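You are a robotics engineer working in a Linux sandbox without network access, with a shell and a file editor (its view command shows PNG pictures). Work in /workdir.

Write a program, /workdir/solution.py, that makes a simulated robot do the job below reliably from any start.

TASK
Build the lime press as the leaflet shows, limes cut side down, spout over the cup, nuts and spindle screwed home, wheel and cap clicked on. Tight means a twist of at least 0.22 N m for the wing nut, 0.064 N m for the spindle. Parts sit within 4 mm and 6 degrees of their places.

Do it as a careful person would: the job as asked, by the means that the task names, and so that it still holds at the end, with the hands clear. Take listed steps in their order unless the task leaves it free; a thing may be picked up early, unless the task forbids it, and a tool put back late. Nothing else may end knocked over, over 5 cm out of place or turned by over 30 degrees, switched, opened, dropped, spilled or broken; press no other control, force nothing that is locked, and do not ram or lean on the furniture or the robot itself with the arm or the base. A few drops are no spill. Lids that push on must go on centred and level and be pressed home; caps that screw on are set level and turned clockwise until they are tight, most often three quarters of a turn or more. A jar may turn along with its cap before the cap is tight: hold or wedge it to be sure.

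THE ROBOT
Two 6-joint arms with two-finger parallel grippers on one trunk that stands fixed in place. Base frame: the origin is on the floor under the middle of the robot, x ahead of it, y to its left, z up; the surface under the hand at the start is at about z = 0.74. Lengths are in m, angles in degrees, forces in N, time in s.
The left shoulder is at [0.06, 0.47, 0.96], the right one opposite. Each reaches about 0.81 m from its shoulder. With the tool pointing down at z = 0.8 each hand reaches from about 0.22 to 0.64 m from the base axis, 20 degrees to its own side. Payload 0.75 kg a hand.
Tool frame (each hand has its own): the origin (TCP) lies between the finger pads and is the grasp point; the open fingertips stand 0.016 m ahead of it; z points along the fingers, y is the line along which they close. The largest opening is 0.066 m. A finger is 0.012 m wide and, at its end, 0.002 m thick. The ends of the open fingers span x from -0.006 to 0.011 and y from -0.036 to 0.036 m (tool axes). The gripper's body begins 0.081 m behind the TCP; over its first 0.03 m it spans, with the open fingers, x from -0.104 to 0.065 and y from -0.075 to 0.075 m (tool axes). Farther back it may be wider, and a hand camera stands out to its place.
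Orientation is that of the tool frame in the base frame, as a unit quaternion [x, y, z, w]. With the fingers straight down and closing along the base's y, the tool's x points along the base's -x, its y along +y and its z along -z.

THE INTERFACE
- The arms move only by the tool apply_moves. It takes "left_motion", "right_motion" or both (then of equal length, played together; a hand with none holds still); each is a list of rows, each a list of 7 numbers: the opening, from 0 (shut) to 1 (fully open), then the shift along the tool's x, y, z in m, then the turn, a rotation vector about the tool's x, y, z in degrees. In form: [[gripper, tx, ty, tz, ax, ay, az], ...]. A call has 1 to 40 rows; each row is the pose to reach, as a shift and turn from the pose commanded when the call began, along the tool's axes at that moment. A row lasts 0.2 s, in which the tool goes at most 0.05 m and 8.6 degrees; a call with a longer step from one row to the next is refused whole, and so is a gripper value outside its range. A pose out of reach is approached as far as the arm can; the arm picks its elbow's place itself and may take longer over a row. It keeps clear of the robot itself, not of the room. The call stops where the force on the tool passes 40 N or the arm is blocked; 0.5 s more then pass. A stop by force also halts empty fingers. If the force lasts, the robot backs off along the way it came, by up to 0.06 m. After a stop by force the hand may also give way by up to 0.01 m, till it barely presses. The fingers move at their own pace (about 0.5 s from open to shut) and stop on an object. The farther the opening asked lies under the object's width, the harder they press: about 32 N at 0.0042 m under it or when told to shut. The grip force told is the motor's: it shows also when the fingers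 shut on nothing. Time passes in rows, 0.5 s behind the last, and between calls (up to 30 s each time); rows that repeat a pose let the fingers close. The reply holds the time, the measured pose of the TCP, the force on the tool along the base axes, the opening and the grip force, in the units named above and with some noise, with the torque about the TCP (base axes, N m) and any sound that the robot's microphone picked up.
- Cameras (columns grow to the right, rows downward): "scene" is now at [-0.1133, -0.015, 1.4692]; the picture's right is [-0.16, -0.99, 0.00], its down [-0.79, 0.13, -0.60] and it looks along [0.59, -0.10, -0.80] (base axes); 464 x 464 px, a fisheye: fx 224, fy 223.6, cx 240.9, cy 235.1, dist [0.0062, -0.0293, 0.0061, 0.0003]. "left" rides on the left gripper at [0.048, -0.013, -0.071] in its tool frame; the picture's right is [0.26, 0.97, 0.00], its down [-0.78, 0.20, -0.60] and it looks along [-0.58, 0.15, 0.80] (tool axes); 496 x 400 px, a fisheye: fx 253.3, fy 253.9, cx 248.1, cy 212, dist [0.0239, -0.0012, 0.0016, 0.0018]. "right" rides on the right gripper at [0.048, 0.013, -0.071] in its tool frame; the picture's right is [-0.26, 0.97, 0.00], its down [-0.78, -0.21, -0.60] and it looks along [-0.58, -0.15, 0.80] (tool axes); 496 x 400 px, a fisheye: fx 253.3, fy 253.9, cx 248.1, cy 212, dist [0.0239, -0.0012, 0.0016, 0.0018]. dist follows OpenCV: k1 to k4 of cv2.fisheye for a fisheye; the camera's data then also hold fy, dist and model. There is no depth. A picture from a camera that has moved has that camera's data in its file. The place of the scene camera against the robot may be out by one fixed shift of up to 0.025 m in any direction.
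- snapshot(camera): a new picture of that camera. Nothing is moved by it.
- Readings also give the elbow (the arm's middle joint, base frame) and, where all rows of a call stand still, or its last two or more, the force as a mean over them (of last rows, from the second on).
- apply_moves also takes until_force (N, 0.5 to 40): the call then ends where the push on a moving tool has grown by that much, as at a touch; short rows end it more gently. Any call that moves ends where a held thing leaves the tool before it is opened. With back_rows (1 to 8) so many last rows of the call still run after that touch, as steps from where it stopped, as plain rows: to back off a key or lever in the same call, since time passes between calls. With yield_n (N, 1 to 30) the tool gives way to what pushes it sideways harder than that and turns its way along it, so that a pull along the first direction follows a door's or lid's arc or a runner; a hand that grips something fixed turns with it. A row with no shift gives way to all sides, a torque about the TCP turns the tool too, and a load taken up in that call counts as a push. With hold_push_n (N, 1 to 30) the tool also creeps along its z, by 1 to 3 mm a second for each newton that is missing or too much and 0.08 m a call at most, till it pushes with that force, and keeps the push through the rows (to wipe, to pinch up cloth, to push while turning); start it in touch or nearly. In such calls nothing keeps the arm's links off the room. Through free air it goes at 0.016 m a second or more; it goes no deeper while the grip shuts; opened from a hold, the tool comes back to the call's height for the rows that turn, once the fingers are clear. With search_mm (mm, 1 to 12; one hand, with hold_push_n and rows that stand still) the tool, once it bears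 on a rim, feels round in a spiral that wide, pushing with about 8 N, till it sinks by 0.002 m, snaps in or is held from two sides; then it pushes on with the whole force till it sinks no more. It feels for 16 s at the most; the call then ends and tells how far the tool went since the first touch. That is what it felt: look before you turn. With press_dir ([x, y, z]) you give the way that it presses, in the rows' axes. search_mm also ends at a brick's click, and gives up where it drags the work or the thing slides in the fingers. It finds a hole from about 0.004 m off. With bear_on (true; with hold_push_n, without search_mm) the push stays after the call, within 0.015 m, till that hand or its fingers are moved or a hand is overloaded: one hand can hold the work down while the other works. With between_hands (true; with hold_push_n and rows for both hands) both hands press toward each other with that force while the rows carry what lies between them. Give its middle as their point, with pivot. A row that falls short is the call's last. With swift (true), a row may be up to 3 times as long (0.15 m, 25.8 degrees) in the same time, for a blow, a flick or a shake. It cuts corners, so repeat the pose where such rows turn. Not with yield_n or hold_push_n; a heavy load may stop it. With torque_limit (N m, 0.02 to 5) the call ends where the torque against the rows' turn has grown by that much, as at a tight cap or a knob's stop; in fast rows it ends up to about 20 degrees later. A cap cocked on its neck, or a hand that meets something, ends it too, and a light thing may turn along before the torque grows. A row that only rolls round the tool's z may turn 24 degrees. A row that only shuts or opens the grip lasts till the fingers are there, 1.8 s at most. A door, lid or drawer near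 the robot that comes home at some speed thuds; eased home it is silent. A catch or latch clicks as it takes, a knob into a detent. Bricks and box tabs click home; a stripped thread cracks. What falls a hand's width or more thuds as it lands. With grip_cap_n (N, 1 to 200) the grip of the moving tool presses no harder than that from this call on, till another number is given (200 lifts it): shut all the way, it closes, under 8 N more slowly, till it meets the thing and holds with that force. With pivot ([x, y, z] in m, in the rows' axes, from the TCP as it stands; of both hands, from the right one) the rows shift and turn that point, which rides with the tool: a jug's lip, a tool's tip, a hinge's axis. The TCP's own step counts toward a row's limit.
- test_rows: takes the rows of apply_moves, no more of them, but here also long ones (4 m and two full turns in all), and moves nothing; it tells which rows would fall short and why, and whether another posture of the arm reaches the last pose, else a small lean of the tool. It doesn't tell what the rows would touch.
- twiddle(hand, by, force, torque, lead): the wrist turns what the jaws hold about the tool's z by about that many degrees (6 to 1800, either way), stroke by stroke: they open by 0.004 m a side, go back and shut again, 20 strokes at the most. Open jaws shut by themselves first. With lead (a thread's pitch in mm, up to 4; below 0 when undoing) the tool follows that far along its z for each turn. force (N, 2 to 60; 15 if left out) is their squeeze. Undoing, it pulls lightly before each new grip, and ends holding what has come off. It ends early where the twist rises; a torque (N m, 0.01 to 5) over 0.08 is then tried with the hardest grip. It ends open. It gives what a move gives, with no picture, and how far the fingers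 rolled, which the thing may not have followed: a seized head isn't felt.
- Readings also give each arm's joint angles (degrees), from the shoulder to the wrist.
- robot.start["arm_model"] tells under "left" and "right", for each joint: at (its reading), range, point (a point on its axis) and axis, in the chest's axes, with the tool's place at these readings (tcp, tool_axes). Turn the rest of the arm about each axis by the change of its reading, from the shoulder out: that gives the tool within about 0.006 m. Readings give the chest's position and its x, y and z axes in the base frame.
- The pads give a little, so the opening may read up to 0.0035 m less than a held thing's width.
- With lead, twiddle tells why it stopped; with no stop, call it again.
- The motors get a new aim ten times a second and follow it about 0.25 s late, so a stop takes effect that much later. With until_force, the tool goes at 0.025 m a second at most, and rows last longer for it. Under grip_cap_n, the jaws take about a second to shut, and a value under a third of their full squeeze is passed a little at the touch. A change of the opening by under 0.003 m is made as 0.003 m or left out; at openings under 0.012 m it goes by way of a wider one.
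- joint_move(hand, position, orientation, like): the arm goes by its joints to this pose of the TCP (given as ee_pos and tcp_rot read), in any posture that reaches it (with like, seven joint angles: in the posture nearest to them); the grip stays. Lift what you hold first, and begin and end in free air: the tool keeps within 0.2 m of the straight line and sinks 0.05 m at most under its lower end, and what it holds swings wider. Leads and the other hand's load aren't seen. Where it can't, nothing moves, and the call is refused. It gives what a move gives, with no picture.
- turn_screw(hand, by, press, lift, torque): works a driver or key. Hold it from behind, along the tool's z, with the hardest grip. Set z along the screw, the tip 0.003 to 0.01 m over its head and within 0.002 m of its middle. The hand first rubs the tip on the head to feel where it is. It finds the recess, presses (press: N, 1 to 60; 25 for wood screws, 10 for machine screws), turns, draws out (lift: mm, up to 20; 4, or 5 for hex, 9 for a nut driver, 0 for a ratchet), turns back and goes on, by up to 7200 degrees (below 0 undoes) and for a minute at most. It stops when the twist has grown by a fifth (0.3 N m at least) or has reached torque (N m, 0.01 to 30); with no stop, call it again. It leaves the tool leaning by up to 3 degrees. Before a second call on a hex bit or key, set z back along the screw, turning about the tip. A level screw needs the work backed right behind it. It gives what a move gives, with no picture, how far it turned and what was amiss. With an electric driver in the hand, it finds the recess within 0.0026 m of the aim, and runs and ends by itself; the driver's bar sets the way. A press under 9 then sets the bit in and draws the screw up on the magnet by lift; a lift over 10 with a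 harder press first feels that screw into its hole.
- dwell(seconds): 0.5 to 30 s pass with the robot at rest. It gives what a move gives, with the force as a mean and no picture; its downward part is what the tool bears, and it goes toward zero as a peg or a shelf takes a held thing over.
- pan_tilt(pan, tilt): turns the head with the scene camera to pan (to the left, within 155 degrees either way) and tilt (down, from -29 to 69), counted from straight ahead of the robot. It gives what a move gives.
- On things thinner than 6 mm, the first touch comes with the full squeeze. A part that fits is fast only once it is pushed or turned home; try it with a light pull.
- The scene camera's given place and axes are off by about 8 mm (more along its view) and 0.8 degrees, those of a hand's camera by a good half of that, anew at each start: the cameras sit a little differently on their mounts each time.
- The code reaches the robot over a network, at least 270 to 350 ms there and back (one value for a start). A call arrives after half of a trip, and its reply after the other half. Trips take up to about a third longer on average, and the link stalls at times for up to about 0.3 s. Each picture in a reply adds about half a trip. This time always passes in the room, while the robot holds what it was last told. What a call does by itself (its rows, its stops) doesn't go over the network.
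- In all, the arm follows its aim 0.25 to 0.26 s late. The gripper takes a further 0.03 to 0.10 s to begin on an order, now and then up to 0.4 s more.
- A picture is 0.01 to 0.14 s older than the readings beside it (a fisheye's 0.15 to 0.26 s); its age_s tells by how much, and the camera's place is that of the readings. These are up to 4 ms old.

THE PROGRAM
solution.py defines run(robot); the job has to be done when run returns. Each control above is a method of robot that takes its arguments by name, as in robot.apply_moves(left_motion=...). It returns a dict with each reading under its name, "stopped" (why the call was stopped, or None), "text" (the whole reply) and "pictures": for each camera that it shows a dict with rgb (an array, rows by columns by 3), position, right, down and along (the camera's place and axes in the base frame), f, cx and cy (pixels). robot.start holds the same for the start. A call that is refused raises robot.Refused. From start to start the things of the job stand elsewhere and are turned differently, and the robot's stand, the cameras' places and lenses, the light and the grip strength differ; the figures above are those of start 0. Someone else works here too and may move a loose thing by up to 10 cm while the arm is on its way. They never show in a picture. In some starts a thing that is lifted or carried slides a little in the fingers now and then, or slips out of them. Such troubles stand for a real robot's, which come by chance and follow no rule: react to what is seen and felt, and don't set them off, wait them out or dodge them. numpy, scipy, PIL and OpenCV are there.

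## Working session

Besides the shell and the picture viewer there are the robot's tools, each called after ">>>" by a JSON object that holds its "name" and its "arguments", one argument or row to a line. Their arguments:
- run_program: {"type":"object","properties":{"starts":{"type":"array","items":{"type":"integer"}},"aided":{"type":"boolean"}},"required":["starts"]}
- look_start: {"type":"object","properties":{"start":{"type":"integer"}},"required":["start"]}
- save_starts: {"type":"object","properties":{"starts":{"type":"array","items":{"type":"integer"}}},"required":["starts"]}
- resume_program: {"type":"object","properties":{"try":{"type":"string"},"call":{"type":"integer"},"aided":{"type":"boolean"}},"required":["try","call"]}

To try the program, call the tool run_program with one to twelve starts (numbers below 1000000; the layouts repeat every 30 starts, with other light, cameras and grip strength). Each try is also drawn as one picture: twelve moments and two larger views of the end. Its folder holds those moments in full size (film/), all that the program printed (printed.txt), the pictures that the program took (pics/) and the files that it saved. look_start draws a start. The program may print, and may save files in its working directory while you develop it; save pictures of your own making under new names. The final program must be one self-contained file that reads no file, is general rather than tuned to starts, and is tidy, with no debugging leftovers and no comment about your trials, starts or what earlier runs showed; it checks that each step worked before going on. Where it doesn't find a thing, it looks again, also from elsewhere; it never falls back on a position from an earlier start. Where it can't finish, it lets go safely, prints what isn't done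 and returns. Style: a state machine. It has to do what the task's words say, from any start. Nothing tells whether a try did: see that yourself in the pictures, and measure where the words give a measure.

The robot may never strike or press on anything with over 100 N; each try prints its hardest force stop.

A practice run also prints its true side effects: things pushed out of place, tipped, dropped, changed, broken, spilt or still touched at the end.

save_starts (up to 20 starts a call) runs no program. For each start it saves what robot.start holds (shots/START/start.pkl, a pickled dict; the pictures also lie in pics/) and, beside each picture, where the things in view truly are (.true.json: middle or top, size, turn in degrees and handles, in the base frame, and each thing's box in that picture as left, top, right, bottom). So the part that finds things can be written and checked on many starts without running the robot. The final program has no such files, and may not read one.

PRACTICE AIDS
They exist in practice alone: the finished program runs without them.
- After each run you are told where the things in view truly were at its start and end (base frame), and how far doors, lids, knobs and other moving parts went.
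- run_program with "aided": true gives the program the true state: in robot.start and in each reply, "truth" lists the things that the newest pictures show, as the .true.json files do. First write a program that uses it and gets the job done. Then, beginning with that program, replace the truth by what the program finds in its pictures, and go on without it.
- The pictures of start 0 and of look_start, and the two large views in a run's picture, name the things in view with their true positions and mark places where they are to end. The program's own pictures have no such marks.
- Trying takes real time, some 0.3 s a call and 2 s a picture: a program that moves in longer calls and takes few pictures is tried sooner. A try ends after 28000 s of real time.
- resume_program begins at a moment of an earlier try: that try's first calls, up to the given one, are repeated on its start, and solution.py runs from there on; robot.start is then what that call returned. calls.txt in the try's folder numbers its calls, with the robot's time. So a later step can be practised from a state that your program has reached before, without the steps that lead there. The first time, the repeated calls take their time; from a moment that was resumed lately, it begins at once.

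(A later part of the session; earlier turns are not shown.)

```bash
cd /workdir && cat src/60_plan.py src/55_grasps.py
```

```text
# ---------------------------------------------------------------- keeping clear

def skin(sections, spacing):
    """Points (m) on a solid given in mm by its cross-sections: z, least and most x, least and most y."""
    sections, points = np.array(sections, float), []
    for z in np.linspace(sections[0, 0], sections[-1, 0], int(np.ptp(sections[:, 0]) / spacing) + 2):
        x0, x1, y0, y1 = (np.interp(-z, -sections[:, 0], column) for column in sections[:, 1:].T)
        xs, ys = (np.linspace(low, high, int((high - low) / 9) + 2) for low, high in ((x0, x1), (y0, y1)))
        points += [(x, y, z) for x in xs for y in ys if z == sections[0, 0] or x in (x0, x1) or y in (y0, y1)]
    return np.array(points) * MM


FINGER = skin([(16, -1.3, 9, 0, 2.3), (-36, -21, 23, 5, 25), (-50, -26, 28, 6, 26), (-70, -23, 23, 6, 26)], 6)
GRIPPER = np.concatenate([skin(sections, 12) for sections in (
    [(-70, -26, 26, -80, 80), (-104, -26, 26, -80, 80)], [(-68, 30, 62, -27, 27), (-82, 30, 70, -27, 27)],
    [(-84, -100, -30, -27, 27), (-101, -112, -30, -27, 27), (-135, -116, -30, -27, 27)],
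    [(-128, -38, 38, -38, 38), (-210, -38, 38, -38, 38)])])
MARGINS = np.array([0, 2, 4, 7, 11, 18])
TALLEST_LOOSE = 0.045
MAP_CORNER, MAP_SIZE = np.array([0, -0.85]), (960, 1800)


def hand_points(opening):
    finger = FINGER + [0, opening / 2, 0]
    return np.concatenate([finger, finger * [1, -1, 1], GRIPPER])


def map_cells(points):
    return tuple(np.clip((points[..., k] - MAP_CORNER[k]) / MM + 0.5, 0, MAP_SIZE[k] - 1).astype(np.int32)
                 for k in range(2))


def height_map(things):
    """The height of the things over the table in cells of a millimetre, in steps of a tenth."""
    heights = np.zeros(MAP_SIZE, np.int16)
    for thing in things:
        points = np.concatenate([thing.points, carry(thing.frame, thing.kind.edge_points)])
        own, cells = np.zeros_like(heights), map_cells(points)
        np.maximum.at(own, cells, ((points[:, 2] - TABLE) / MM * 10).astype(np.int16))
        window = tuple(slice(max(cell.min() - 35, 0), cell.max() + 35) for cell in cells)
        kernel = np.ones((int(3 * thing.kind.spacing / MM) | 1,) * 2, np.uint8)
        heights[window] = np.maximum(heights[window], cv2.morphologyEx(own[window], cv2.MORPH_CLOSE, kernel))
    return heights


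def widened(image, by):
    return cv2.dilate(image, cv2.getStructuringElement(cv2.MORPH_ELLIPSE, (2 * by + 1, 2 * by + 1)))


class Terrain:
    """What stands on the table, what is planned to, and the robot's trunk, as height maps widened by margins."""

    def __init__(self, things, arms, planned=()):
        heights = height_map(things)
        if planned:
            heights = np.maximum(heights, widened(height_map(planned), 8))
        heights[:175] = np.maximum(heights[:175], 1050)
        for arm in arms:
            cv2.circle(heights, tuple(int(cell) for cell in map_cells(arm.shoulder)[::-1]), 110, 2700, -1)
        self.maps = [heights]
        for step in np.diff(MARGINS):
            self.maps.append(widened(self.maps[-1], int(step)))

    def gaps(self, points, level=0):
        """How high points are over what lies under them."""
        return points[..., 2] - TABLE - self.maps[level][map_cells(points)] * (MM / 10)

    def room(self, arm, q, points):
        """The widest margin (mm) that points riding on the tool have in each posture, or -1."""
        elbow, wrist, _, tools = chain(arm.shoulder, q)
        along, across = np.array(list(itertools.product(np.linspace(0, 0.6, 8), (-0.025, 0, 0.025)))).T[..., None]
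        sideways = unit(np.cross(elbow - wrist, Z))
        forearm = wrist[:, None] + along * (elbow - wrist)[:, None] + across * sideways[:, None] - 0.05 * Z
        room = np.full(len(q), -1)
        for first in range(0, len(q), 1000):
            left = np.arange(first, min(first + 1000, len(q)))
            left = left[self.gaps(forearm[left], -1).min(1) > 0]
            placed = carry(tools[left].astype(np.float32), points).astype(np.float32)
            for level, margin in enumerate(MARGINS):
                clear = self.gaps(placed, level).min(1, initial=1) > -1.2 * MM
                left, placed = left[clear], placed[clear]
                room[left] = margin
        return room


def raised(arm, q, height):
    """The posture with the tool at a height, drawn toward the shoulder as far as the reach demands."""
    tool = arm.tool_at(q)
    tool[2, 3] = max(height, tool[2, 3])
    wrist = tool[:3, 3] - HAND * tool[:3, 2] - arm.shoulder
    most = np.sqrt(max(max(WRIST_REACH, length(chain(arm.shoulder, q)[1] - arm.shoulder)) ** 2 - wrist[2] ** 2, 0))
    tool[:2, 3] -= unit(wrist[:2]) * max(length(wrist[:2]) - most, 0)
    up = arm.solve(tool)
    up[5] = q[5] + wrap(up[5] - q[5])
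    return np.clip(up, np.minimum(JOINT_LOW, q), np.maximum(JOINT_HIGH, q))


def joint_line(arm, start, end, step=0.028):
    """Postures between two, the first left out."""
    tools = arm.tool_at(np.linspace(start, end, 9))
    way = length(np.diff(tools[:, :3, 3], axis=0)).sum()
    spin = length(rotation_vector(np.swapaxes(tools[:-1, :3, :3], 1, 2) @ tools[1:, :3, :3])).sum()
    return np.linspace(start, end, int(max(way / step, spin / (7 * DEG))) + 2)[1:]


def route(arm, start, goal, terrain, points):
    """Postures that take points riding on the tool up, over whatever is in the way, and down to a goal."""
    heights = [arm.tool_at(q)[2, 3] for q in (start, goal)]
    for level in max(heights) + np.array([0, 0.025, 0.05, 0.08, 0.11, 0.15, 0.19, 0.24, 0.3]):
        up, down = ([raised(arm, q, z) for z in np.linspace(low, level, int((level - low) / 0.025) + 2)]
                    for q, low in zip((start, goal), heights))
        if np.isnan([up[-1], down[-1]]).any():
            break
        across = joint_line(arm, up[-1], down[-1], 0.015)
        swept_points = carry(arm.tool_at(across), points)
        lowest = terrain.gaps(swept_points, -1).min()
        if len(across) > 5:
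            lowest = min(lowest, swept_points[..., 2].min() - TABLE - TALLEST_LOOSE)
        if lowest > 14 * MM and terrain.room(arm, np.array([*up[3:], *across, *down[1:]]), points).min() >= 0:
            rise, fall = (leg[1:] if level > low + 2 * MM else [] for leg, low in zip((up, down), heights))
            return np.array([*rise, *rise[-1:], *joint_line(arm, up[-1], down[-1]), *fall[::-1], goal])
    raise Failed(f"the {arm.side} arm has no free way")


# ---------------------------------------------------------------- planning transfers

FINGER_GAP, TIGHT_GAP, RELEASE_GAP = 7 * MM, 3.5 * MM, 2 * MM
BRUSHING = np.array([2, 4, 6]) * MM


def opening_for(grasp, gap=FINGER_GAP):
    return min(grasp.width + 2 * gap, FULL_OPENING)


def posture_cost(arm, tools, rise):
    """How awkward it is for an arm to come down by a height onto tool poses."""
    q, above_q = arm.solve(tools), arm.solve(shifted(tools, rise * Z))
    margin = np.minimum(joint_margin(q), joint_margin(above_q)) / DEG
    lean = angle_between(tools[..., :3, 2], -Z) / DEG
    cost = (np.maximum(20 - margin, 0) / 10) ** 2 + (lean / 40) ** 2 + (q[..., 3] / 1.5) ** 2 + (q[..., 5] / 4) ** 2
    return q, np.where(margin > 2, cost, np.inf)


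def grasp_costs(arm, name, frames, terrain, gap=TIGHT_GAP, rise=0.04, along=np.zeros(3)):
    """For each frame of a part and each grasp, the least cost over the part's symmetries, and that symmetry.
    Fingers that close along a given direction cost less."""
    grasps = GRASPS[name]
    tools = frames[:, None, None] @ symmetries(name)[:, None] @ np.array([grasp.tool for grasp in grasps])
    costs = np.full(tools.shape[:3], np.inf)
    slant = np.abs(tools[..., 2, 1])
    usable = (tools[..., 2, 2] < -0.45) & (slant < np.where(np.arange(len(frames)) == 0, 0.75, 0.1)[:, None, None])
    for index, grasp in enumerate(grasps):
        chosen = usable[:, :, index]
        q, cost = posture_cost(arm, tools[:, :, index][chosen], rise)
        able = np.isfinite(cost)
        room = terrain.room(arm, q[able], hand_points(opening_for(grasp, gap)))
        cost[able] += np.where(room < 0, np.inf, 16 / (room + 2.0))
        costs[:, :, index][chosen] = cost + grasp.cost + (slant[:, :, index][chosen] / 0.3) ** 2
    costs -= 15 * (tools[..., :3, 1] @ along) ** 2
    return costs.min(1), costs.argmin(1)


def within_reach(name, frames, arms, terrain):
    """For each frame of a part, whether an arm can take it from there."""
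    return np.any([np.isfinite(grasp_costs(arm, name, frames, terrain)[0]).any(1) for arm in arms], 0)


def can_take(thing, arms, terrain):
    return within_reach(thing.name, thing.frame[None], arms, terrain)[0]


def terrain_in_turn(name, site, things, arms):
    """The fixtures, and the press on a site as far as it is built when the last part of a name has its turn."""
    press = [Thing("base", site)]
    last = max(index for index, seat in enumerate(SEATS) if seat.name == name)
    press += [Thing(seat.name, seat.on(press[0])) for seat in SEATS[:last]]
    return Terrain([thing for thing in things if thing.name in FIXTURES], arms, press)


def staging_frames(thing, arms, taken, area):
    """Ways to put a thing down for a while: where both arms reach, near the building arm, and near the thing."""
    kind, taken = thing.kind, taken.copy()
    (x0, x1), (y0, y1) = map_cells(area)
    taken[:x0] = taken[x1:] = taken[:, :y0] = taken[:, y1:] = True
    free = cv2.distanceTransform((~taken).astype(np.uint8), cv2.DIST_L2, 3) * MM
    spots = np.array(list(itertools.product(*[np.arange(low, high, 0.02) for low, high in area.T])))
    shapes = []
    for rest in kind.rests[thing.name == "spindle":]:
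        sweep = 2 * np.pi / (len(symmetries(thing.name)) if rest[2, 2] > 0.99 else 1)
        shapes += [kind.resting(turn(Z, yaw) @ rest, np.zeros(2))
                   for yaw in np.arange(0, sweep - DEG, min(sweep / 12, 30 * DEG) if sweep > 1 else 1)]
    shapes, shifts = np.array(shapes), np.column_stack([spots, np.zeros(len(spots))])
    outlines = carry(shapes, kind.points[::len(kind.points) // 120 + 1])
    spare = np.array([free[map_cells(outline + shifts[:, None])].min(1) for outline in outlines])
    roomiest = np.where(spare.max(0) > 0.013, np.minimum(spare.max(0), 0.04), -np.inf)
    reach = np.array([length(spots - arm.shoulder[:2]) for arm in arms])
    away, chosen = length(spots - thing.middle[:2]), set()
    for rank, count in ((reach.max(0), 7), (np.abs(reach[0] - 0.42) + 0.3 * away, 4),
                        (away + np.maximum(reach.min(0) - 0.5, 0), 3)):
        rank = rank - 1.5 * roomiest
        for _ in range(count):
            chosen.add(index := rank.argmin())
            rank[length(spots - spots[index]) < 0.03] += 1
    frames = [shifted(shape, shifts[index]) for index in chosen for shape in shapes[spare[:, index] > 0.013]]
    return np.array(frames).reshape(-1, 4, 4)


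@dataclass
class Transfer:
    """One arm takes a thing by a grasp and puts it down; the turns pick among the thing's symmetries."""
    arm: Arm
    thing: Thing
    seat: Seat = None
    grasp: Grasp = None
    start_turn: np.ndarray = field(default_factory=pose)
    end_turn: np.ndarray = field(default_factory=pose)
    goal: np.ndarray = None


def plan_transfer(thing, seat, base, arms, terrain, staging, mishaps, at_once=True):
    """The first of the cheapest transfers that bring a thing to its seat, by way of staging frames if need be.
    Where nothing else will do, the back of a finger may brush what stands beside the thing."""
    name, grasps, turns = thing.name, GRASPS[thing.name], symmetries(thing.name)
    frames = np.concatenate([thing.frame[None], staging])
    seating = np.array([grasp.seating for grasp in grasps])
    goal = seat.on(base)
    last, last_turn = grasp_costs(arms[0], name, shifted(goal, Z * seat.release * MM)[None], terrain, RELEASE_GAP,
                                  (25 + seat.entry - seat.release) * MM)
    last = last[0] + seating if at_once else seating
    costs, best_turns = zip(*[grasp_costs(arm, name, frames, terrain) for arm in arms])
    for arm, cost, best_turn in zip(arms, costs, best_turns):
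        for overlap in BRUSHING:
            shut = np.isinf(cost[0])
            brushing, brushing_turn = grasp_costs(arm, name, frames[:1], terrain, TIGHT_GAP - overlap)
            cost[0, shut], best_turn[0, shut] = brushing[0, shut] + 20 + 3 * overlap / MM, brushing_turn[0, shut]
        cost += [3 * mishaps[arm, grasp] for grasp in grasps]
    direct = costs[0] + last
    remaining = direct.min(1)
    moves = np.array([(cost[:, None] + cost).min(-1) for cost in costs]) + 5
    moves += 2 * length(frames[:, None, :3, 3] - frames[:, :3, 3])
    moves[:, :, 0] = np.inf
    for _ in range(2):
        remaining = np.minimum(remaining, (moves + remaining).min((0, 2)))
    first = moves[:, 0] + remaining
    if at_once and direct[0].min() <= first.min() and np.isfinite(direct[0].min()):
        g = direct[0].argmin()
        return Transfer(arms[0], thing, seat, grasps[g], turns[best_turns[0][0, g]], turns[last_turn[0, g]])
    if not np.isfinite(first.min()):
        raise Lost(thing, "can't be brought to its place as it seems to lie")
    a, f = np.unravel_index(first.argmin(), first.shape)
    g = (costs[a][0] + costs[a][f]).argmin()
    start_turn, goal = turns[best_turns[a][0, g]], frames[f] @ turns[best_turns[a][f, g]]
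    return Transfer(arms[a], thing, None, grasps[g], start_turn, goal=goal)


def plan_put_down(transfer, terrain, frames):
    """The transfer that sets a thing, held as it is, on the handiest of some frames."""
    arm, name = transfer.arm, transfer.thing.name
    costs, turns = (table[:, GRASPS[name].index(transfer.grasp)] for table in grasp_costs(arm, name, frames, terrain))
    best = (costs + 10 * length(frames[:, :3, 3] - arm.tool[:3, 3])).argmin()
    if not np.isfinite(costs[best]):
        raise Failed(f"there is no place to put the {name} down")
    return replace(transfer, seat=None, goal=frames[best] @ symmetries(name)[turns[best]])


# ---------------------------------------------------------------- planning where the base stands

ROD_HOLD = 168


def base_awkwardness(frames, arm):
    """How far the building arm is from easy reach of a base; infinite where it can't work on it."""
    spots = carry(frames, np.array([(0, 0, 0), (0, -POST_SPAN, 0), (0, POST_SPAN, 0), (CUP_AHEAD, 0, 0)]) * MM)
    reach = length(spots[..., :2] - arm.shoulder[:2])
    spare = np.minimum(np.array([0.515, 0.53, 0.53, 0.57]) - reach, reach - 0.27).min(-1)
    return np.where(spare > 0, (np.maximum(0.05 - spare, 0) / 0.02) ** 2, np.inf)


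def slide(start, end, count=12):
    """Frames of the base on its way over the table."""
    share = np.linspace(0, 1, count)
    spin = wrap(bearing(end[:3, 0]) - bearing(start[:3, 0]))
    return pose(start[:3, 3] + share[:, None] * (end - start)[:3, 3], turn(Z, share * spin) @ start[:3, :3])


def swept(frames, points):
    """Which points the base's plate passes over on its way, with a margin that grows along it."""
    corners = np.array(rounded(BASE_OUTLINE, 25))[::3] * MM
    normals = unit(np.roll(corners, -1, 0) - corners)[:, ::-1] * [1, -1]
    inside = np.zeros(len(points), bool)
    for back, margin in zip(inverse(frames), np.linspace(4 * MM, 18 * MM, len(frames))):
        inside |= (carry(back, points)[:, :2] @ normals.T - (corners * normals).sum(1)).max(1) < margin
    return inside


def swept_cells(frames):
    cells = np.argwhere(np.ones((MAP_SIZE[0] // 4, MAP_SIZE[1] // 4))) * 4 * MM + MAP_CORNER + 2 * MM
    inside = swept(frames, np.column_stack([cells, np.full(len(cells), TABLE)]))
    return np.kron(inside.reshape(MAP_SIZE[0] // 4, -1), np.ones((4, 4), bool))


def rod_holds(frames, arms, terrain):
    """The cost, and for each arm the tool's pose in the base's frame, of the best two-handed hold along a way."""
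    options = []
    for arm in arms:
        holds = np.array([pose((0, y * MM, 0)) @ grasp.tool for y in POSTS
                          for grasp in pinches((0, 0, ROD_HOLD), 7.6, 8, (35, 45, 55), yaws=range(0, 360, 15))])
        q, cost = posture_cost(arm, frames[::len(frames) // 4, None] @ holds, 0.045)
        cost = cost.max(0)
        for index in np.flatnonzero(np.isfinite(cost)):
            if terrain.room(arm, q[:, index], hand_points(0.03)).min() < MARGINS[-2]:
                cost[index] = np.inf
        options.append([(cost[index], holds[index]) for index in np.argsort(cost)[:12] if np.isfinite(cost[index])])
    hand = hand_points(0.03)[::6]
    for (a, first), (b, second) in sorted(itertools.product(*options), key=lambda pair: pair[0][0] + pair[1][0]):
        if length(carry(first, hand)[:, None] - carry(second, hand)).min() > 0.035:
            return a + b, (first, second)
    return np.inf, None


def plan_drag(base, things, arms, area):
    """Frames that take the base to where the left arm can build on it, with the least to clear out of the way."""
    grid = np.array(list(itertools.product(np.arange(0.28, 0.6, 0.015), np.arange(0, 0.4, 0.015),
                                           np.arange(-90, 91, 10) * DEG)))
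    ends = pose(np.column_stack([grid[:, :2], np.full(len(grid), base.frame[2, 3])]),
                turn(Z, grid[:, 2]) @ base.frame[:3, :3])
    rods = carry(ends, np.array([(0, y, 0) for y in POSTS]) * MM)
    stretch = np.maximum(length(rods[..., :2] - arms[1].shoulder[:2]).min(1) - 0.67, 0)
    crowding = np.maximum(0.115 - rods[..., 1].min(1), 0)
    cost = (base_awkwardness(ends, arms[0]) + (stretch / 0.025) ** 2 + (crowding / 0.025) ** 2
            + 12 * length(grid[:, :2] - base.frame[:2, 3]) + 1.5 * grid[:, 2] ** 2)
    cost[carry(ends, base.kind.corners[::9])[..., 0].min(1) < area[0, 0] - 0.005] = np.inf
    others = [thing for thing in things if thing is not base]
    outlines = [thing.points[::len(thing.points) // 150 + 1] for thing in others]
    owners = np.repeat(np.arange(len(others)), [len(outline) for outline in outlines])
    tolls = np.array([np.inf if thing.name in FIXTURES else 2 for thing in others])
    tried = [index for index in np.argsort(cost)[:500] if np.isfinite(cost[index])]
    for index in tried:
        cost[index] += tolls[np.unique(owners[swept(slide(base.frame, ends[index]), np.concatenate(outlines))])].sum()
    fixtures = [thing for thing in others if thing.name in FIXTURES]
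    terrain, before = Terrain(fixtures, arms), Terrain([base, *fixtures], arms)
    shut_in = [thing for thing in others
               if thing not in fixtures and not can_take(thing, arms, before) and can_take(thing, arms, terrain)]
    for index in sorted(tried, key=lambda index: cost[index])[:40]:
        frames, after = slide(base.frame, ends[index]), Terrain(fixtures, arms, [Thing("base", ends[index])])
        if np.isfinite(cost[index]) and all(can_take(thing, arms, after) for thing in shut_in):
            if rod_holds(frames, arms, terrain)[0] < 9:
                return frames
    raise Failed("there is no way to bring the base within reach")


# ---------------------------------------------------------------- grasps and seats

PAD_MIDDLE, FINGER_END = 3.2, 16
SLIGHT = (0, -10, 10, -20, 20, -30, 30, -40, 40, 50)
SIDEWAYS = tuple(sign * lean for lean in (46, 55, 70, 90, 110, 125, 134, 140) for sign in (-1, 1))
ALL_ROUND = (0, -15, 15, -30, 30, -40, 40, *SIDEWAYS)


@dataclass(eq=False)
class Grasp:
    """The tool's pose in a part's frame, the width between the pads, the cost of using the grasp at all and the
    cost of seating the part with it."""
    tool: np.ndarray
    width: float
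    cost: float
    seating: float

    def holds(self, arm, within):
        """Whether an arm's shut fingers stand about as far apart as they should."""
        return abs(arm.opening + 1.5 * MM - self.width) < within and arm.opening > 0.5 * MM


def pinches(at, width, depth, leans, seating=30, yaws=(0,), cost=0.0, roll=0, pad=PAD_MIDDLE):
    """Grasps about a point of a part (mm), the fingertips a depth beyond it; the part can be seated with those
    that lean no more than the given angle."""
    return [Grasp(pose(axes=turn(Z, yaw * DEG))
                  @ pose(np.array(at) * MM, turn(Y, roll * DEG) @ turn(Z, np.sign(roll) * np.pi / 2)
                         @ pointing_down(0, lean * DEG))
                  @ pose(np.array([-pad, 0, depth - FINGER_END]) * MM),
                  width * MM, cost, (lean / 25) ** 2 if abs(lean) <= seating else np.inf)
            for lean in leans for yaw in yaws]


def wall_pinches(radius, height, width, depth, yaws):
    return [grasp for side in (1, -1) for grasp in pinches(
        (0, side * radius, height), width, depth, SLIGHT, yaws=[yaw - side * 90 for yaw in yaws])]


def end_pinches(height, depth, leans, over_axis=0.0):
    """Grasps of a lying part by its two end faces."""
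    flip = pose((PAD_MIDDLE * MM, 0, 0), turn(Z, np.pi)) @ pose((-PAD_MIDDLE * MM, 0, 0))
    grasps = pinches((over_axis, 0, height / 2), height, depth, leans, -1, cost=1 + over_axis / 2, roll=90)
    return grasps + [Grasp(grasp.tool @ flip, grasp.width, grasp.cost, np.inf) for grasp in grasps]


def skew_pinches(at, width, depth, skew):
    """Grasps of a lying part that are turned to either side of square."""
    frames = [pose(np.array(at) * [1, side, 1] * MM, turn(X, side * skew * DEG)) for side in (1, -1)]
    square = pinches((0, 0, 0), width, depth, [lean for lean in ALL_ROUND if 30 < abs(abs(lean) - 90) < 55])
    return [Grasp(frame @ grasp.tool, width * MM, 3, np.inf) for frame in frames for grasp in square]


GRASPS = {
    "cup": pinches((0, 0, 32), 50.5, 6, ALL_ROUND),
    "strainer": pinches((0, 0, 18), 55, 5.5, SLIGHT),
    "pan": wall_pinches(74.5, 22, 2.7, 8, range(40, 321, 20)),
    "ring": wall_pinches(57.5, 41, 3.5, 10, [0]),
    "sieve": pinches((0, 0, 16), 11, 8, SLIGHT),
    "lime": pinches((0, 0, 7), 44, 3, (0, -12, 12, -25, 25, -38, 38, 50)),
    "plate": pinches((0, 0, 27), 23, 9, SLIGHT),
    "sleeve": (pinches((0, 0, 39), 17.8, 8, SLIGHT, 10) + pinches((0, 0, 36), 17.8, 4, ALL_ROUND[5:], -1)
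               + pinches((0, 0, 14), 17.8, 4, SIDEWAYS, -1) + end_pinches(50, 6, (0, -20, 20, -40, 40, -50, 50))),
    "crossbar": pinches((0, 0, 9), 30, 6, SLIGHT, 10, [90]),
    "washer": pinches((0, 0, 1.5), 21.2, 1.5, SLIGHT[:7], 10),
    "nut": (pinches((0, 0, 6.5), 16.9, 4.5, SLIGHT[:7], 0, [90], pad=1) + pinches((0, 0, 16), 39, 7.3, ALL_ROUND, -1)
            + pinches((0, 0, 16), 39, 4.5, ALL_ROUND[5:], -1, cost=4)
            + skew_pinches((0, 0.85, 12.5), 38, 7.3, 20) + skew_pinches((0, 3.7, 11.45), 33.6, 7.3, 45)
            + end_pinches(11.3, 5, (0, -20, 20)) + end_pinches(11.3, 3, (-35, 35, -45, 45, -50, 50), 5.5)),
    "spindle": (pinches((0, 0, 55), 28, 4, [0], pad=1) + pinches((0, 0, 53.5), 28, 10, ALL_ROUND[3:], 50)
                + [grasp for height, width, depth, cost in ((76, 9.2, 9, 1), (76, 9.2, 5, 3.5), (30, 13.8, 8, 1),
                                                            (30, 13.8, 5, 2.5), (12, 13.8, 4, 3))
                   for grasp in pinches((0, 0, height), width, depth, SIDEWAYS, -1, cost=cost)]),
    "wheel": pinches((0, 0, 8), 55.8, 5, SLIGHT, 10),
    "cap": pinches((0, 0, 9), 18, 5, ALL_ROUND, 10) + pinches((0, 0, 17.5), 18, 7, (-50, 50, 58), 0, (0, 5, 10), 2),
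}


def is_free(grasp, kind):
    """Whether nothing of a part but the place that is gripped comes against the fingers."""
    x, y, z = carry(inverse(grasp.tool), kind.points).T / MM
    back = FINGER_END - z
    beside = (back > 0) & (x > -1.3 - 0.38 * back) & (x < 9 + 0.27 * back) & (np.abs(y) < grasp.width / MM / 2 + 25)
    return (np.abs(y) - 0.1 * back)[beside].max() < grasp.width / MM / 2 + 1.2


GRASPS = {name: [grasp for grasp in grasps if is_free(grasp, KINDS[name])] for name, grasps in GRASPS.items()}
GRASPS["spout"] = pinches((92, 0, 19), 27.4, 5, SLIGHT, yaws=(0, 180))
GRASPS["rim"] = wall_pinches(57.5, 46, 3.5, 4, [0])
NUDGES = {"ring": "rim", "plate": "plate"}
SQUEEZES = {"lime": 20}


def symmetries(name):
    """The turns of a part's frame that leave the part as it is."""
    count = {"base": 1, "pan": 1, "spout": 1, "crossbar": 2, "nut": 2}.get(name, 24)
    return pose(axes=turn(Z, np.arange(count) * 2 * np.pi / count))


@dataclass(eq=False)
class Seat:
    """Where a part belongs (mm, in the base's frame), how far above that it begins to go in, its play there, how
    far above its place it is let go, and the part that it goes into, if that isn't the base."""
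    name: str
    place: tuple
    entry: float
    play: float
    release: float = 0
    guide: str = None

    def on(self, base):
        return base.frame @ pose(np.array(self.place) * MM)

    def offset(self, thing, base):
        """Where a thing is, in mm from its place."""
        return (inverse(self.on(base)) @ thing.frame)[:3, 3] / MM


@dataclass
class Thread:
    """The pitch of a threaded part, the twist that it is tightened to, the turn of a stroke, the most strokes that it
    can take, and how wide the fingers open to go back."""
    pitch: float
    tight: float
    sweep: float
    strokes: int
    opening: float


THREADS = {"nut": Thread(1.25 * MM, 0.22, 180 * DEG, 22, 50 * MM),
           "spindle": Thread(4 * MM, 0.11, 280 * DEG, 12, 42 * MM)}
PUSH_FITS = {"wheel": 30, "cap": 19}
POSTS = (-POST_SPAN, POST_SPAN)
SEATS = [Seat("cup", (CUP_AHEAD, 0, 15), 4, 1.5), Seat("strainer", (CUP_AHEAD, 0, 44), 11, 2, guide="cup"),
         Seat("pan", (0, 0, 66), 6, 1.2), Seat("ring", (0, 0, 76), 7, 1.6, guide="pan"),
         Seat("sieve", (0, 0, 76), 50, 1.8, guide="ring"),
         *[Seat("lime", turn(Z, yaw * DEG) @ (30, 0, 80), 8, 2, 2, "ring") for yaw in (0, 120, 240)],
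         Seat("plate", (0, 0, 105.6), 20.4, 1.8, guide="ring"),
         *[Seat("sleeve", (0, y, 112), 83, 0.8) for y in POSTS], Seat("crossbar", (0, 0, 162), 33, 0.9),
         *[Seat("washer", (0, y, 178), 17, 0.8, 2) for y in POSTS],
         *[Seat("nut", (0, y, 181), 14, 0.8, 10) for y in POSTS],
         Seat("spindle", (0, 0, 148.3), 33.7, 1.2, 28, "crossbar"),
         Seat("wheel", (0, 0, 209.8), 26.5, 0.8, guide="crossbar"), Seat("cap", (0, 0, 227.3), 9.3, 0.8, guide="wheel")]
```

```bash
cd /workdir && cat src/50_find.py src/40_fit.py src/16_parts.py
```

```text
# ---------------------------------------------------------------- finding things

CELL = 1.5 * MM
WORK_AREA = np.array([[0.13, -0.68], [0.85, 0.76]])
SURE, DOUBTFUL = 0.28, 0.2
SEARCH_ORDER = [("base",), ("leaflet", "rack", "board"),
                ("pan", "ring", "plate", "sieve", "crossbar", "lime", "wheel", "strainer", "cup", "cap", "sleeve"),
                ("washer", "spindle", "nut")]


def free_sight(view, tall):
    """From 0 to 1, how far each pixel is from the fingers and from the given tall things."""
    mask = view.clear_mask.copy()
    for thing in tall:
        cover = np.zeros_like(mask)
        columns, rows = np.clip(view.pixels(thing.points), 0, np.array(mask.shape[::-1]) - 1).astype(int).T
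        cover[rows, columns] = 1
        cover = cv2.dilate(cover, np.ones((9, 9), np.uint8))
        mask[cv2.erode(cover, np.ones((5, 5), np.uint8)) > 0] = 0
    return np.minimum(cv2.distanceTransform(mask, cv2.DIST_L2, 3) / 10, 1) ** 2 + 1e-5 * view.clear_mask


class Chart:
    """The table as seen from above, put together from views, sharp at one height."""

    def __init__(self, views, area, tall, level):
        self.low, self.level = area[0], level
        xs, ys = (np.arange(low, high, CELL) for low, high in area.T)
        grid = np.stack(np.broadcast_arrays(xs[:, None], ys, TABLE + level), -1)
        coarse = cv2.resize(grid, None, fx=0.25, fy=0.25)
        total, most = np.full((*grid.shape[:2], 4), 1e-20, np.float32), 0
        for view in views:
            sight = view.eye - coarse
            weight = unit(sight)[..., 2] ** 10 / (length(sight) / 0.3) ** 6
            fine = cv2.resize(np.dstack([view.pixels(coarse), weight]).astype(np.float32), grid.shape[1::-1])
            most = most + fine[..., 2] * view.sample(view.clear_mask * 255, fine[..., :2])
            weight = fine[..., 2] * view.sample(free_sight(view, tall).astype(np.float32), fine[..., :2])
            total += view.sample(cv2.cvtColor(view.rgb, cv2.COLOR_RGB2RGBA), fine[..., :2]) * weight[..., None]
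        image = total[..., :3] / total[..., 3:] * 255
        self.tints, self.green = tints(image, 61), image[..., 1].astype(np.uint8)
        xx, xy, yy = cv2.split(edge_tensor(image))
        strength = np.hypot(xx - yy, 2 * xy) ** 0.5 + 1e-9
        self.edges = np.dstack([yy - xx, 2 * xy]) / (strength * (strength + 0.03))[..., None]
        blind = cv2.dilate((total[..., 3] < 1e-3 * most).astype(np.uint8), np.ones((3, 3), np.uint8)) > 0
        self.edges[blind] = 0
        clutter = cv2.GaussianBlur(length(self.edges), (0, 0), 3) - length(cv2.GaussianBlur(self.edges, (0, 0), 3))
        self.tints["steel"] = (0.3 * self.tints["steel"] * ~blind + 100 * above(clutter, 0.22, 0.3)).astype(np.uint8)

    def stencil(self, kind, axes, cell):
        """What edges and colour to expect of a thing with these axes, around its middle."""
        frame = kind.resting(axes, np.zeros(2), 0)
        eye = carry(inverse(frame), 20 * Z)
        points, steps = kind.outline(eye)
        heights = np.abs(carry(frame, points)[:, 2] - self.level)
        kept = heights < heights.min() + 12 * MM
        kept[kept] = ~kind.hides(eye, points[kept])
        points, steps = carry(frame, points[kept]), steps[kept] @ axes.T
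        body = carry(frame, kind.points)
        half = int(np.abs(body[:, :2]).max() / cell) + 5
        stencil = np.zeros((2 * half + 1, 2 * half + 1, 3), np.float32)
        doubled, share = 2 * bearing(steps), length(steps[:, :2]) / length(steps[:, :2]).sum()
        np.add.at(stencil, tuple(np.round(points[:, :2] / cell).astype(int).T + half),
                  np.column_stack([-np.cos(doubled), -np.sin(doubled), 0 * share]) * share[:, None])
        inside = np.zeros(stencil.shape[:2], np.uint8)
        inside[tuple(np.round(body[:, :2] / cell).astype(int).T + half)] = 1
        inside = cv2.morphologyEx(inside, cv2.MORPH_CLOSE, np.ones((3, 3), np.uint8))
        border = cv2.dilate(inside, np.ones((7, 7), np.uint8)) - inside
        stencil[..., 2] = 0.5 * (inside / inside.sum() - 0.8 * border / border.sum())
        return stencil

    def guesses(self, kind, rest):
        """Frames where the chart looks like a thing lying in one way, with their scores, the best first."""
        shrink = 3 if kind.radius > 0.12 else 2 if kind.radius > 0.04 else 1
        cell = CELL * shrink
        layers = np.dstack([self.edges, self.tints[kind.colour] / np.float32(100)])
        layers = cv2.GaussianBlur(layers, (0, 0), 0.8 * shrink)[::shrink, ::shrink].copy()
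        sweep = kind.sweep if rest[2, 2] > 0.99 else 2 * np.pi
        yaws = np.linspace(-sweep / 2, sweep / 2, int(sweep * kind.radius / cell / 3) + 1, endpoint=False)
        best, best_yaw = np.full(layers.shape[:2], -1, np.float32), np.zeros(layers.shape[:2])
        for yaw in yaws:
            stencil = self.stencil(kind, turn(Z, yaw) @ rest, cell)
            padded = cv2.copyMakeBorder(layers, *[len(stencil) // 2] * 4, cv2.BORDER_CONSTANT)
            score = cv2.matchTemplate(padded, stencil, cv2.TM_CCORR)
            best_yaw[score > best] = yaw
            best = np.maximum(best, score)
        peaks = np.argwhere((best == cv2.dilate(best, np.ones((11, 11), np.uint8))) & (best > 0.08))
        return [(best[i, j], kind.resting(turn(Z, best_yaw[i, j]) @ rest, self.low + np.array([i, j]) * cell))
                for i, j in peaks]


def best_views(views, thing, others, count=4):
    """The views that show a thing best: near, and with little of it hidden."""
    points = thing.points[::len(thing.kind.points) // 40 + 1]
    worth = np.array([view.shows(view.pixels(points)).mean() / length(view.eye - thing.middle) ** 2 for view in views])
    for index in np.argsort(-worth)[:2 * count]:
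        worth[index] *= 1 - hidden_by(others, views[index].eye, points).mean()
        worth[index] *= 1e3
    return [views[index] for index in np.argsort(-worth)[:count] if worth[index] > 0.1 * worth.max()]


def colour_agreement(thing, views, others):
    """The share of a thing's visible surface that has its colour."""
    stride = len(thing.kind.points) // 150 + 1
    points, normals = thing.points[::stride], thing.kind.normals[::stride] @ thing.frame[:3, :3].T
    found = [0.0]
    for view in views:
        seen = points[((unit(view.eye - points) * normals).sum(1) > 0.3) & view.shows(view.pixels(points))]
        seen = seen[~hidden_by([thing, *others], view.eye, seen)]
        if len(seen):
            found += list(view.sample(view.tints[thing.kind.colour], view.pixels(seen)[None])[0])
    return np.mean(found) / 100


def overlaps(thing, other):
    """Whether a thing's middle lies where another thing is."""
    if other.name in ("rack", "board") and thing.kind.small:
        return False
    if thing.name == "leaflet":
        return thing.middle[0] < other.middle[0] and other.name == "base"
    gap = length((other.points - thing.middle)[:, :2]).min()
    half_width = np.ptp(other.kind.corners, axis=0)[:2].min() / 2
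    return gap < 6 * MM or length(thing.middle[:2] - other.middle[:2]) < min(0.8 * half_width, 0.05)


def aim_spout(pan, views):
    """Turns a fitted pan about its axis to where the pictures show its spout."""
    spout, frames = Shape(*SPOUT), [pan.frame @ pose(axes=turn(Z, yaw * DEG)) for yaw in range(0, 360, 3)]
    probes = [Probe(spout, frame, views, (), 80) for frame in frames]
    scores = [probe.strength(np.arange(-1.5, 2)).max(1).sum() / (len(probe.slope) + 30) if probe.scans else 0
              for probe in probes]
    pan.frame = frames[np.argmax(scores)]


def judge(thing, views, others, spread=None):
    """Fits a thing to the views that show it best and tells how well its edges and colour agree."""
    near = [other for other in others if other is not thing
            and (other.name == "base" or length(other.middle - thing.middle) < 0.2)]
    good = best_views(views, thing, near)
    if spread is None:
        spread = freedom(6, 8, 14, 14) if thing.kind.small else freedom(8, 2, 1, 4)
    thing.frame, score = fit_pose(thing.kind, thing.frame, good, spread, near)
    return score * min(1.0, (0.3 if thing.kind.small else 0.7) + 4 * colour_agreement(thing, good, near))


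def explore(thing, views, others):
    """Tries a small thing in every way that it may lie at its place, keeps the best and gives its score."""
    near = [other for other in others if other is not thing and length(other.middle - thing.middle) < 0.15]
    good, kind, options = best_views(views, thing, near, 3), thing.kind, []
    for rest in kind.rests:
        sweep = kind.sweep if rest[2, 2] > 0.99 else 2 * np.pi
        for yaw in np.arange(0, sweep + DEG, 20 * DEG):
            frame = kind.resting(turn(Z, yaw) @ rest, thing.middle, support_under(thing, others))
            probe = Probe(kind, frame, good, near, 70)
            if len(probe.slope) > 12:
                step, merit = probe.best_move(freedom(0.45 * kind.radius / MM, 5, 10, 11), 3000)
                options.append((merit, Thing(thing.name, probe.moved(step))))
    rivals = [thing] + [option for _, option in sorted(options, key=lambda pair: -pair[0])[:4]]
    scores = [judge(rival, views, [other for other in others if other is not thing]) for rival in rivals]
    thing.frame = rivals[np.argmax(scores)].frame
    return max(scores)


def sightings(name, count, views, known, chart_at):
    """Fitted things of a kind beside the known ones, with their scores."""
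    kind, found = KINDS[name], []
    for rest in kind.rests:
        levels = [kind.level] if rest[2, 2] > 0.99 else [8 * MM, 18 * MM]
        guesses, tried = [guess for level in levels for guess in chart_at(level).guesses(kind, rest)], []
        for _, frame in sorted(guesses, key=lambda guess: -guess[0]):
            thing = Thing(name, frame)
            if any(length(thing.middle - spot) < 9 * MM for spot in tried) or any(overlaps(thing, o) for o in known):
                continue
            tried.append(thing.middle)
            thing.frame = shifted(frame, Z * (support_under(thing, known) - TABLE))
            thing.score = judge(thing, views, known)
            found.append(thing)
            if len(tried) >= count + (2 if kind.radius > 0.1 else 5):
                break
    found.sort(key=lambda thing: -thing.score)
    if len(kind.rests) > 1:
        for thing in found[:count + 5]:
            sure = [other for other in found if other.score > SURE]
            if len(assign([name] * count, sure, known)) < count and not any(overlaps(thing, other) for other in sure):
                thing.score = explore(thing, views, known)
    return found


def assign(names, seen, known):
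    """Shares the spots where something is seen out among the names, so that the scores add up highest."""
    spots = []
    for thing in sorted(seen, key=lambda thing: -thing.score):
        rivals = [spot[thing.name] for spot in spots if thing.name in spot]
        if thing.score > DOUBTFUL and not any(overlaps(thing, other) for other in known + rivals):
            spot = next((spot for spot in spots if length(thing.middle[:2] - spot["middle"])
                         < 0.6 * min(thing.kind.radius, spot["radius"])), None)
            if spot is None:
                spots.append(spot := {"middle": thing.middle[:2], "radius": thing.kind.radius})
            spot.setdefault(thing.name, thing)
    table = np.array([[spot[name].score if name in spot else 0 for spot in spots] for name in names])
    rows, columns = linear_sum_assignment(table.reshape(len(names), len(spots)), maximize=True)
    return [spots[column][names[row]] for row, column in zip(rows, columns) if table[row, column] > 0]


def find(names, views, known, area):
    """The things, one for each of the names if it is seen, that the views show beside the known ones."""
    found = []
    for group in SEARCH_ORDER:
        there = known + found
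        tall = [thing for thing in there if thing.name not in ("rack", "board")]
        chart_at = lru_cache(3)(partial(Chart, views, area, tall))
        seen = [thing for name in group if name in names
                for thing in sightings(name, names.count(name), views, there, chart_at)]
        for thing in assign([name for name in names if name in group], seen, there):
            if thing.name == "pan":
                aim_spout(thing, best_views(views, thing, there))
                judge(thing, views, there)
            found.append(thing)
    return found


def support_under(thing, known):
    """The height of the table, or of the fixture, under a thing's middle."""
    heights = [TABLE]
    for other in known:
        if other.name in ("rack", "board") and thing.kind.small:
            points = other.points
            heights += list(np.minimum(points[length((points - thing.middle)[:, :2]) < 4 * MM, 2], TABLE + 16 * MM))
    return max(heights)


def table_edge(views):
    """The x of the table's front edge, where the bright wood begins."""
    chart = Chart(views, np.array([[0.1, -0.3], [0.4, 0.4]]), [], 0)
    tone = np.log(chart.green + 20.0)
    bright = np.median(tone[-30:], 0)
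    rise = np.median((tone[8:] - tone[:-8]) * (tone[8:] > bright - 0.3), 1)
    return 0.1 + CELL * (np.convolve(rise, np.ones(5), "same").argmax() + 4)


# ---------------------------------------------------------------- fitting shapes to pictures

def hidden_by(things, eye, points):
    hidden = np.zeros(len(points), bool)
    for thing in things:
        back = inverse(thing.frame)
        hidden |= thing.kind.hides(carry(back, eye), carry(back, points))
    return hidden


def seen_edges(shape, frame, view, blockers=(), most=260):
    """Where a placed shape's edges show: their points, pixels and normals in the picture."""
    eye = carry(inverse(frame), view.eye)
    local, steps = shape.outline(eye)
    points = carry(frame, local)
    pixels = view.pixels(points)
    along = view.pixels(carry(frame, local + 0.1 * steps)) - pixels
    run = np.cumsum(10 * length(along) * view.shows(pixels))
    kept = np.diff(np.floor(run / max(1.5, run.max(initial=0) / most / 1.3)), prepend=0) > 0
    kept[kept] = ~shape.hides(eye, local[kept])
    kept[kept] = ~hidden_by([*blockers, *view.load], view.eye, points[kept])
    return points[kept], pixels[kept], unit(along[kept])[:, ::-1] * [-1, 1]


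class Probe:
    """The edges that views should show of a placed shape, and how they shift with a small move of it."""

    def __init__(self, shape, frame, views, blockers, most=260):
        self.frame, self.pivot, self.scans, slopes = frame, carry(frame, shape.middle), [], [np.zeros((0, 6))]
        for view in views:
            points, pixels, normals = seen_edges(shape, frame, view, blockers, most)
            if len(points):
                shift = ((view.pixels(points + 1e-4 * np.eye(3)[:, None]) - pixels) * normals).sum(-1).T / 1e-4
                slopes.append(np.hstack([shift, np.cross(points - self.pivot, shift)]))
                self.scans.append((view, pixels, normals))
        self.slope = np.concatenate(slopes)

    def strength(self, offsets):
        return np.concatenate([view.edge_strength(pixels, normals, offsets) for view, pixels, normals in self.scans])

    def moved(self, step):
        return pose(self.pivot) @ twist(step) @ pose(-self.pivot) @ self.frame

    def best_move(self, spread, tries=1200):
        """Of many random moves within a spread (6 x n), the one that puts the most edges on edges, and its merit."""
        draws = np.random.default_rng(0).uniform(-1, 1, (spread.shape[1], tries))
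        draws[:, 0] = 0
        shifts = (self.slope @ spread).astype(np.float32) @ draws.astype(np.float32)
        reach = float(np.clip(np.percentile(np.abs(shifts[:, :50]).max(1), 90), 2, 60))
        strength = self.strength(np.linspace(-reach, reach, 2 * int(reach) + 21)).astype(np.float32)
        count = strength.shape[1]
        strength = cv2.GaussianBlur(strength, (0, 1), count / 30) - cv2.GaussianBlur(strength, (0, 1), count / 8)
        index = np.clip((shifts / reach + 1) * (count - 1) / 2 + 0.5, 0, count - 1).astype(np.int32)
        merit = np.take_along_axis(strength, index, 1).sum(0) / (len(index) + 15)
        return spread @ draws[:, merit.argmax()], merit.max()

    def refined(self, spread, gone):
        """The move onto the nearest edges and their agreement with it; gone is the move made so far."""
        offsets = np.arange(-3, 3.01, 0.2)
        strength = self.strength(offsets)
        peaks = np.where((strength >= np.roll(strength, 1, 1)) & (strength > np.roll(strength, -1, 1)), strength, 0)
        peaks[:, [0, -1]] = 0
        slope, x = self.slope @ spread, np.zeros(spread.shape[1])
        made = np.linalg.lstsq(spread, gone, rcond=None)[0]
        for window in (1.5, 1.2, 1.0, 0.8, 0.7, 0.7):
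            votes = peaks * np.exp(-0.5 * ((offsets - (slope @ x)[:, None]) / window) ** 2)
            weighted = slope.T * votes.max(1) ** 2
            doubt = 2 + 0.08 * (votes.max(1) ** 2).sum()
            x = np.linalg.solve(weighted @ slope + doubt * np.eye(len(x)),
                                weighted @ offsets[votes.argmax(1)] - doubt * made)
        return spread @ x, votes.max(1)

    def weakest(self, agreement):
        """What the agreement would add up to if all edges did as badly as those of the worst direction."""
        total, directions = 0, turn(Z, np.arange(0, 180, 15) * DEG)[:, :2, 0].T
        for _, _, normals in self.scans:
            weights, own, agreement = (normals @ directions) ** 4, agreement[:len(normals)], agreement[len(normals):]
            total += len(own) * (own @ weights / (weights.sum(0) + 1e-9)).min()
        return total


def freedom(shift, lift, tilt, spin):
    """How far a thing may be from where it is thought: sideways and up in mm, tilted and spun in degrees."""
    return np.diag([shift * MM, shift * MM, lift * MM, tilt * DEG, tilt * DEG, spin * DEG])


def fit_pose(shape, frame, views, spread, blockers=(), search=(1, 0.4, 0.15)):
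    """Moves a placed shape, within a spread, onto the views' edges; gives its frame and a score from 0 to 1.
    A small steel part has no telling colour, so its edges have to agree all round."""
    gone = np.zeros(6)
    for share in (*search, None, None):
        probe = Probe(shape, frame, views, blockers, 260 if share is None else 120)
        if len(probe.slope) < 12:
            return frame, 0.0
        if share is None:
            step, agreement = probe.refined(spread, gone)
        else:
            step, _ = probe.best_move(spread * share)
        frame, gone = probe.moved(step), gone + step
    most = 1.5 * probe.weakest(agreement) if shape.small and shape.colour == "steel" else np.inf
    return frame, min(agreement.sum(), most) / (len(agreement) + 15)


# ---------------------------------------------------------------- the parts, in mm, each as it stands when built in

POST_SPAN, CUP_AHEAD = 93.8, 111.5
WING = [(8.0, 1.5), (17.9, 8.2), (19.6, 16.9), (15.7, 23.0), (11.1, 21.0), (8.0, 12.0)]
FLAT = np.array([[0, 0, 1.0], [1, 0, 0], [0, 1, 0]])

BASE_OUTLINE = [(-65.6, -112.4), (35, -112.4), (149.6, -39.4), (149.6, 39.4), (35, 112.4), (-65.6, 112.4)]
DOME = [(22.4 * abs(np.cos(a)) ** 0.92, 25.6 * np.sin(a) ** 0.92) for a in np.linspace(0, np.pi / 2, 12)]
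SPOUT = [block((75, 103), ys, zs) for ys, zs in (((-13.7, 13.7), (7, 10)), ((-13.7, -11.6), (10, 23)),
                                                 ((11.6, 13.7), (10, 23)))]
STUDS = [lathe([(2.4, 10), (2.4, 15.5), (0, 15.5)], turn(Z, yaw * DEG) @ (63.3, 0, 0)) for yaw in range(30, 360, 60)]


class Kind(Shape):
    """A kind of thing: its colour, the height of its plainest outline, the sweep of turns in which it looks
    different when upright, and the tilts at which it may also lie, as it comes or after a fall."""

    def __init__(self, colour, level, sweep, *lofts, rests=(), falls=(), spacing=2.5):
        super().__init__(*lofts, spacing=spacing * MM)
        self.colour, self.level, self.sweep, self.small = colour, level * MM, sweep * DEG, self.radius < 0.05
        self.rests, self.falls = ([turn(Y, tilt * DEG) for tilt in tilts] for tilts in ((0, *rests), falls))

    def reckon_with_falls(self):
        self.rests, self.falls = self.rests + self.falls, []

    def resting(self, axes, place, support=TABLE):
        """The frame with these axes that lies on a level support, its middle over a place."""
        middle = axes @ self.middle
        return pose((*(place[:2] - middle[:2]), support - (self.corners @ axes[2]).min()), axes)


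KINDS = {
    "base": Kind("green", 16, 360, slab(rounded(BASE_OUTLINE, 25), 5, 12.3),
                 lathe([(0, 15), (46.8, 15), (46.8, 72), (41, 72), (41, 66), (0, 66)]),
                 tube(24.5, 29, 15, 19, (CUP_AHEAD, 0, 0)), block((0, 5), (0, 5), (0, 5)),
                 *[lathe([(0, 15), (8.65, 15), (8.65, 112), (3.75, 112), (3.75, 195), (0, 195)], (0, y, 0))
                   for y in (-POST_SPAN, POST_SPAN)], spacing=3),
    "leaflet": Kind("paper", 8, 70, slab([(0, 0), (195, 0), (135, 265), (1, 4)], -210, 210, turn(X, np.pi / 2)),
                    spacing=5),
    "rack": Kind("wood", 8, 360, block((-55, 55), (-140, 140), (0, 8)), tube(7.5, 15.5, 8, 40, (24, 110, 0)),
                 *[lathe([(0, 8), (3.2, 8), (3.2, 22), (0, 22)], (25, y, 0)) for y in (0, 50)],
                 *[block((-46, -6), (y - 4, y + 4), (8, 16)) for y in (-18, -60)], spacing=3),
    "board": Kind("white", 8, 180, block((-38, 38), (-95, 95), (0, 8)), spacing=3),
    "pan": Kind("steel", 28, 0, lathe([(0, 0), (40, 0), (40, 7), (75.8, 7), (75.8, 9.8), (0, 9.8)]),
                open_tube(73.1, 75.8, 9.8, 28, 9.1), *SPOUT, *STUDS, spacing=3),
    "ring": Kind("steel", 50, 0, tube(55.8, 59.2, 0, 50), spacing=3),
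    "plate": Kind("green", 4, 0, lathe([(0, 0), (53.6, 0), (53.6, 5.5), (15.7, 5.8), (11.8, 12), (11.3, 39), (0, 39)])),
    "sieve": Kind("brass", 4, 0, lathe([(0, 0), (53.8, 0), (53.8, 3.5), (5.5, 3.5), (5.5, 24), (0, 24)])),
    "crossbar": Kind("green", 16, 180, block((-15, 15), (-110, 110), (0, 16)), tube(7.6, 14.1, 16, 19.7),
                     *[tube(4.69, 4.7, 16, 16.01, (0, y, 0)) for y in (-POST_SPAN, POST_SPAN)]),
    "lime": Kind("lime", 8, 0, lathe([(0, 0), *DOME]), spacing=2),
    "wheel": Kind("black", 16, 0, tube(20.9, 27.9, 1, 14.5), tube(5.4, 11, 0, 16), spacing=2),
    "strainer": Kind("black", 28, 0, lathe([(15, 0), (16, 0), (21, 11), (27.5, 11), (27.5, 23), (26, 23),
                                            (26, 12.3), (20.2, 12.3), (15, 0)]), spacing=2),
    "cup": Kind("steel", 40, 0, lathe([(0, 0), (22.8, 0), (25.8, 40), (24.8, 40), (21.8, 1.5), (0, 1.5)]),
                falls=[86, 180], spacing=2),
    "cap": Kind("red", 16, 0, lathe([(5.2, 0), (9, 0), (9, 13.5), (5, 18), (0, 18)]), falls=[90, 180], spacing=1),
    "sleeve": Kind("brass", 50, 0, tube(4.4, 8.9, 0, 50), rests=[90], spacing=1.5),
    "washer": Kind("steel", 16, 0, tube(4.4, 10.6, 0, 3), spacing=1),
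    "spindle": Kind("steel", 16, 0, lathe([(0, 0), (3.6, 0), (6.9, 3.7), (6.9, 46), (13.8, 46), (13.8, 61.4),
                                           (4.8, 61.4), (4.8, 88), (0, 88)]), rests=[85], spacing=1.5),
    "nut": Kind("steel", 16, 180, tube(4.3, 8.45, 0, 11.3), slab(WING, -1.7, 1.7, FLAT),
                slab(WING, -1.7, 1.7, turn(Z, np.pi) @ FLAT), rests=[90], spacing=1),
}
COUNTS = {"lime": 3, "sleeve": 2, "washer": 2, "nut": 2}
FIXTURES = ("leaflet", "rack", "board")


@dataclass(eq=False)
class Thing:
    name: str
    frame: np.ndarray
    score: float = 0.0
    seat: object = None

    @property
    def kind(self):
        return KINDS[self.name]

    @property
    def middle(self):
        return carry(self.frame, self.kind.middle)

    @property
    def points(self):
        return carry(self.frame, self.kind.points)
```

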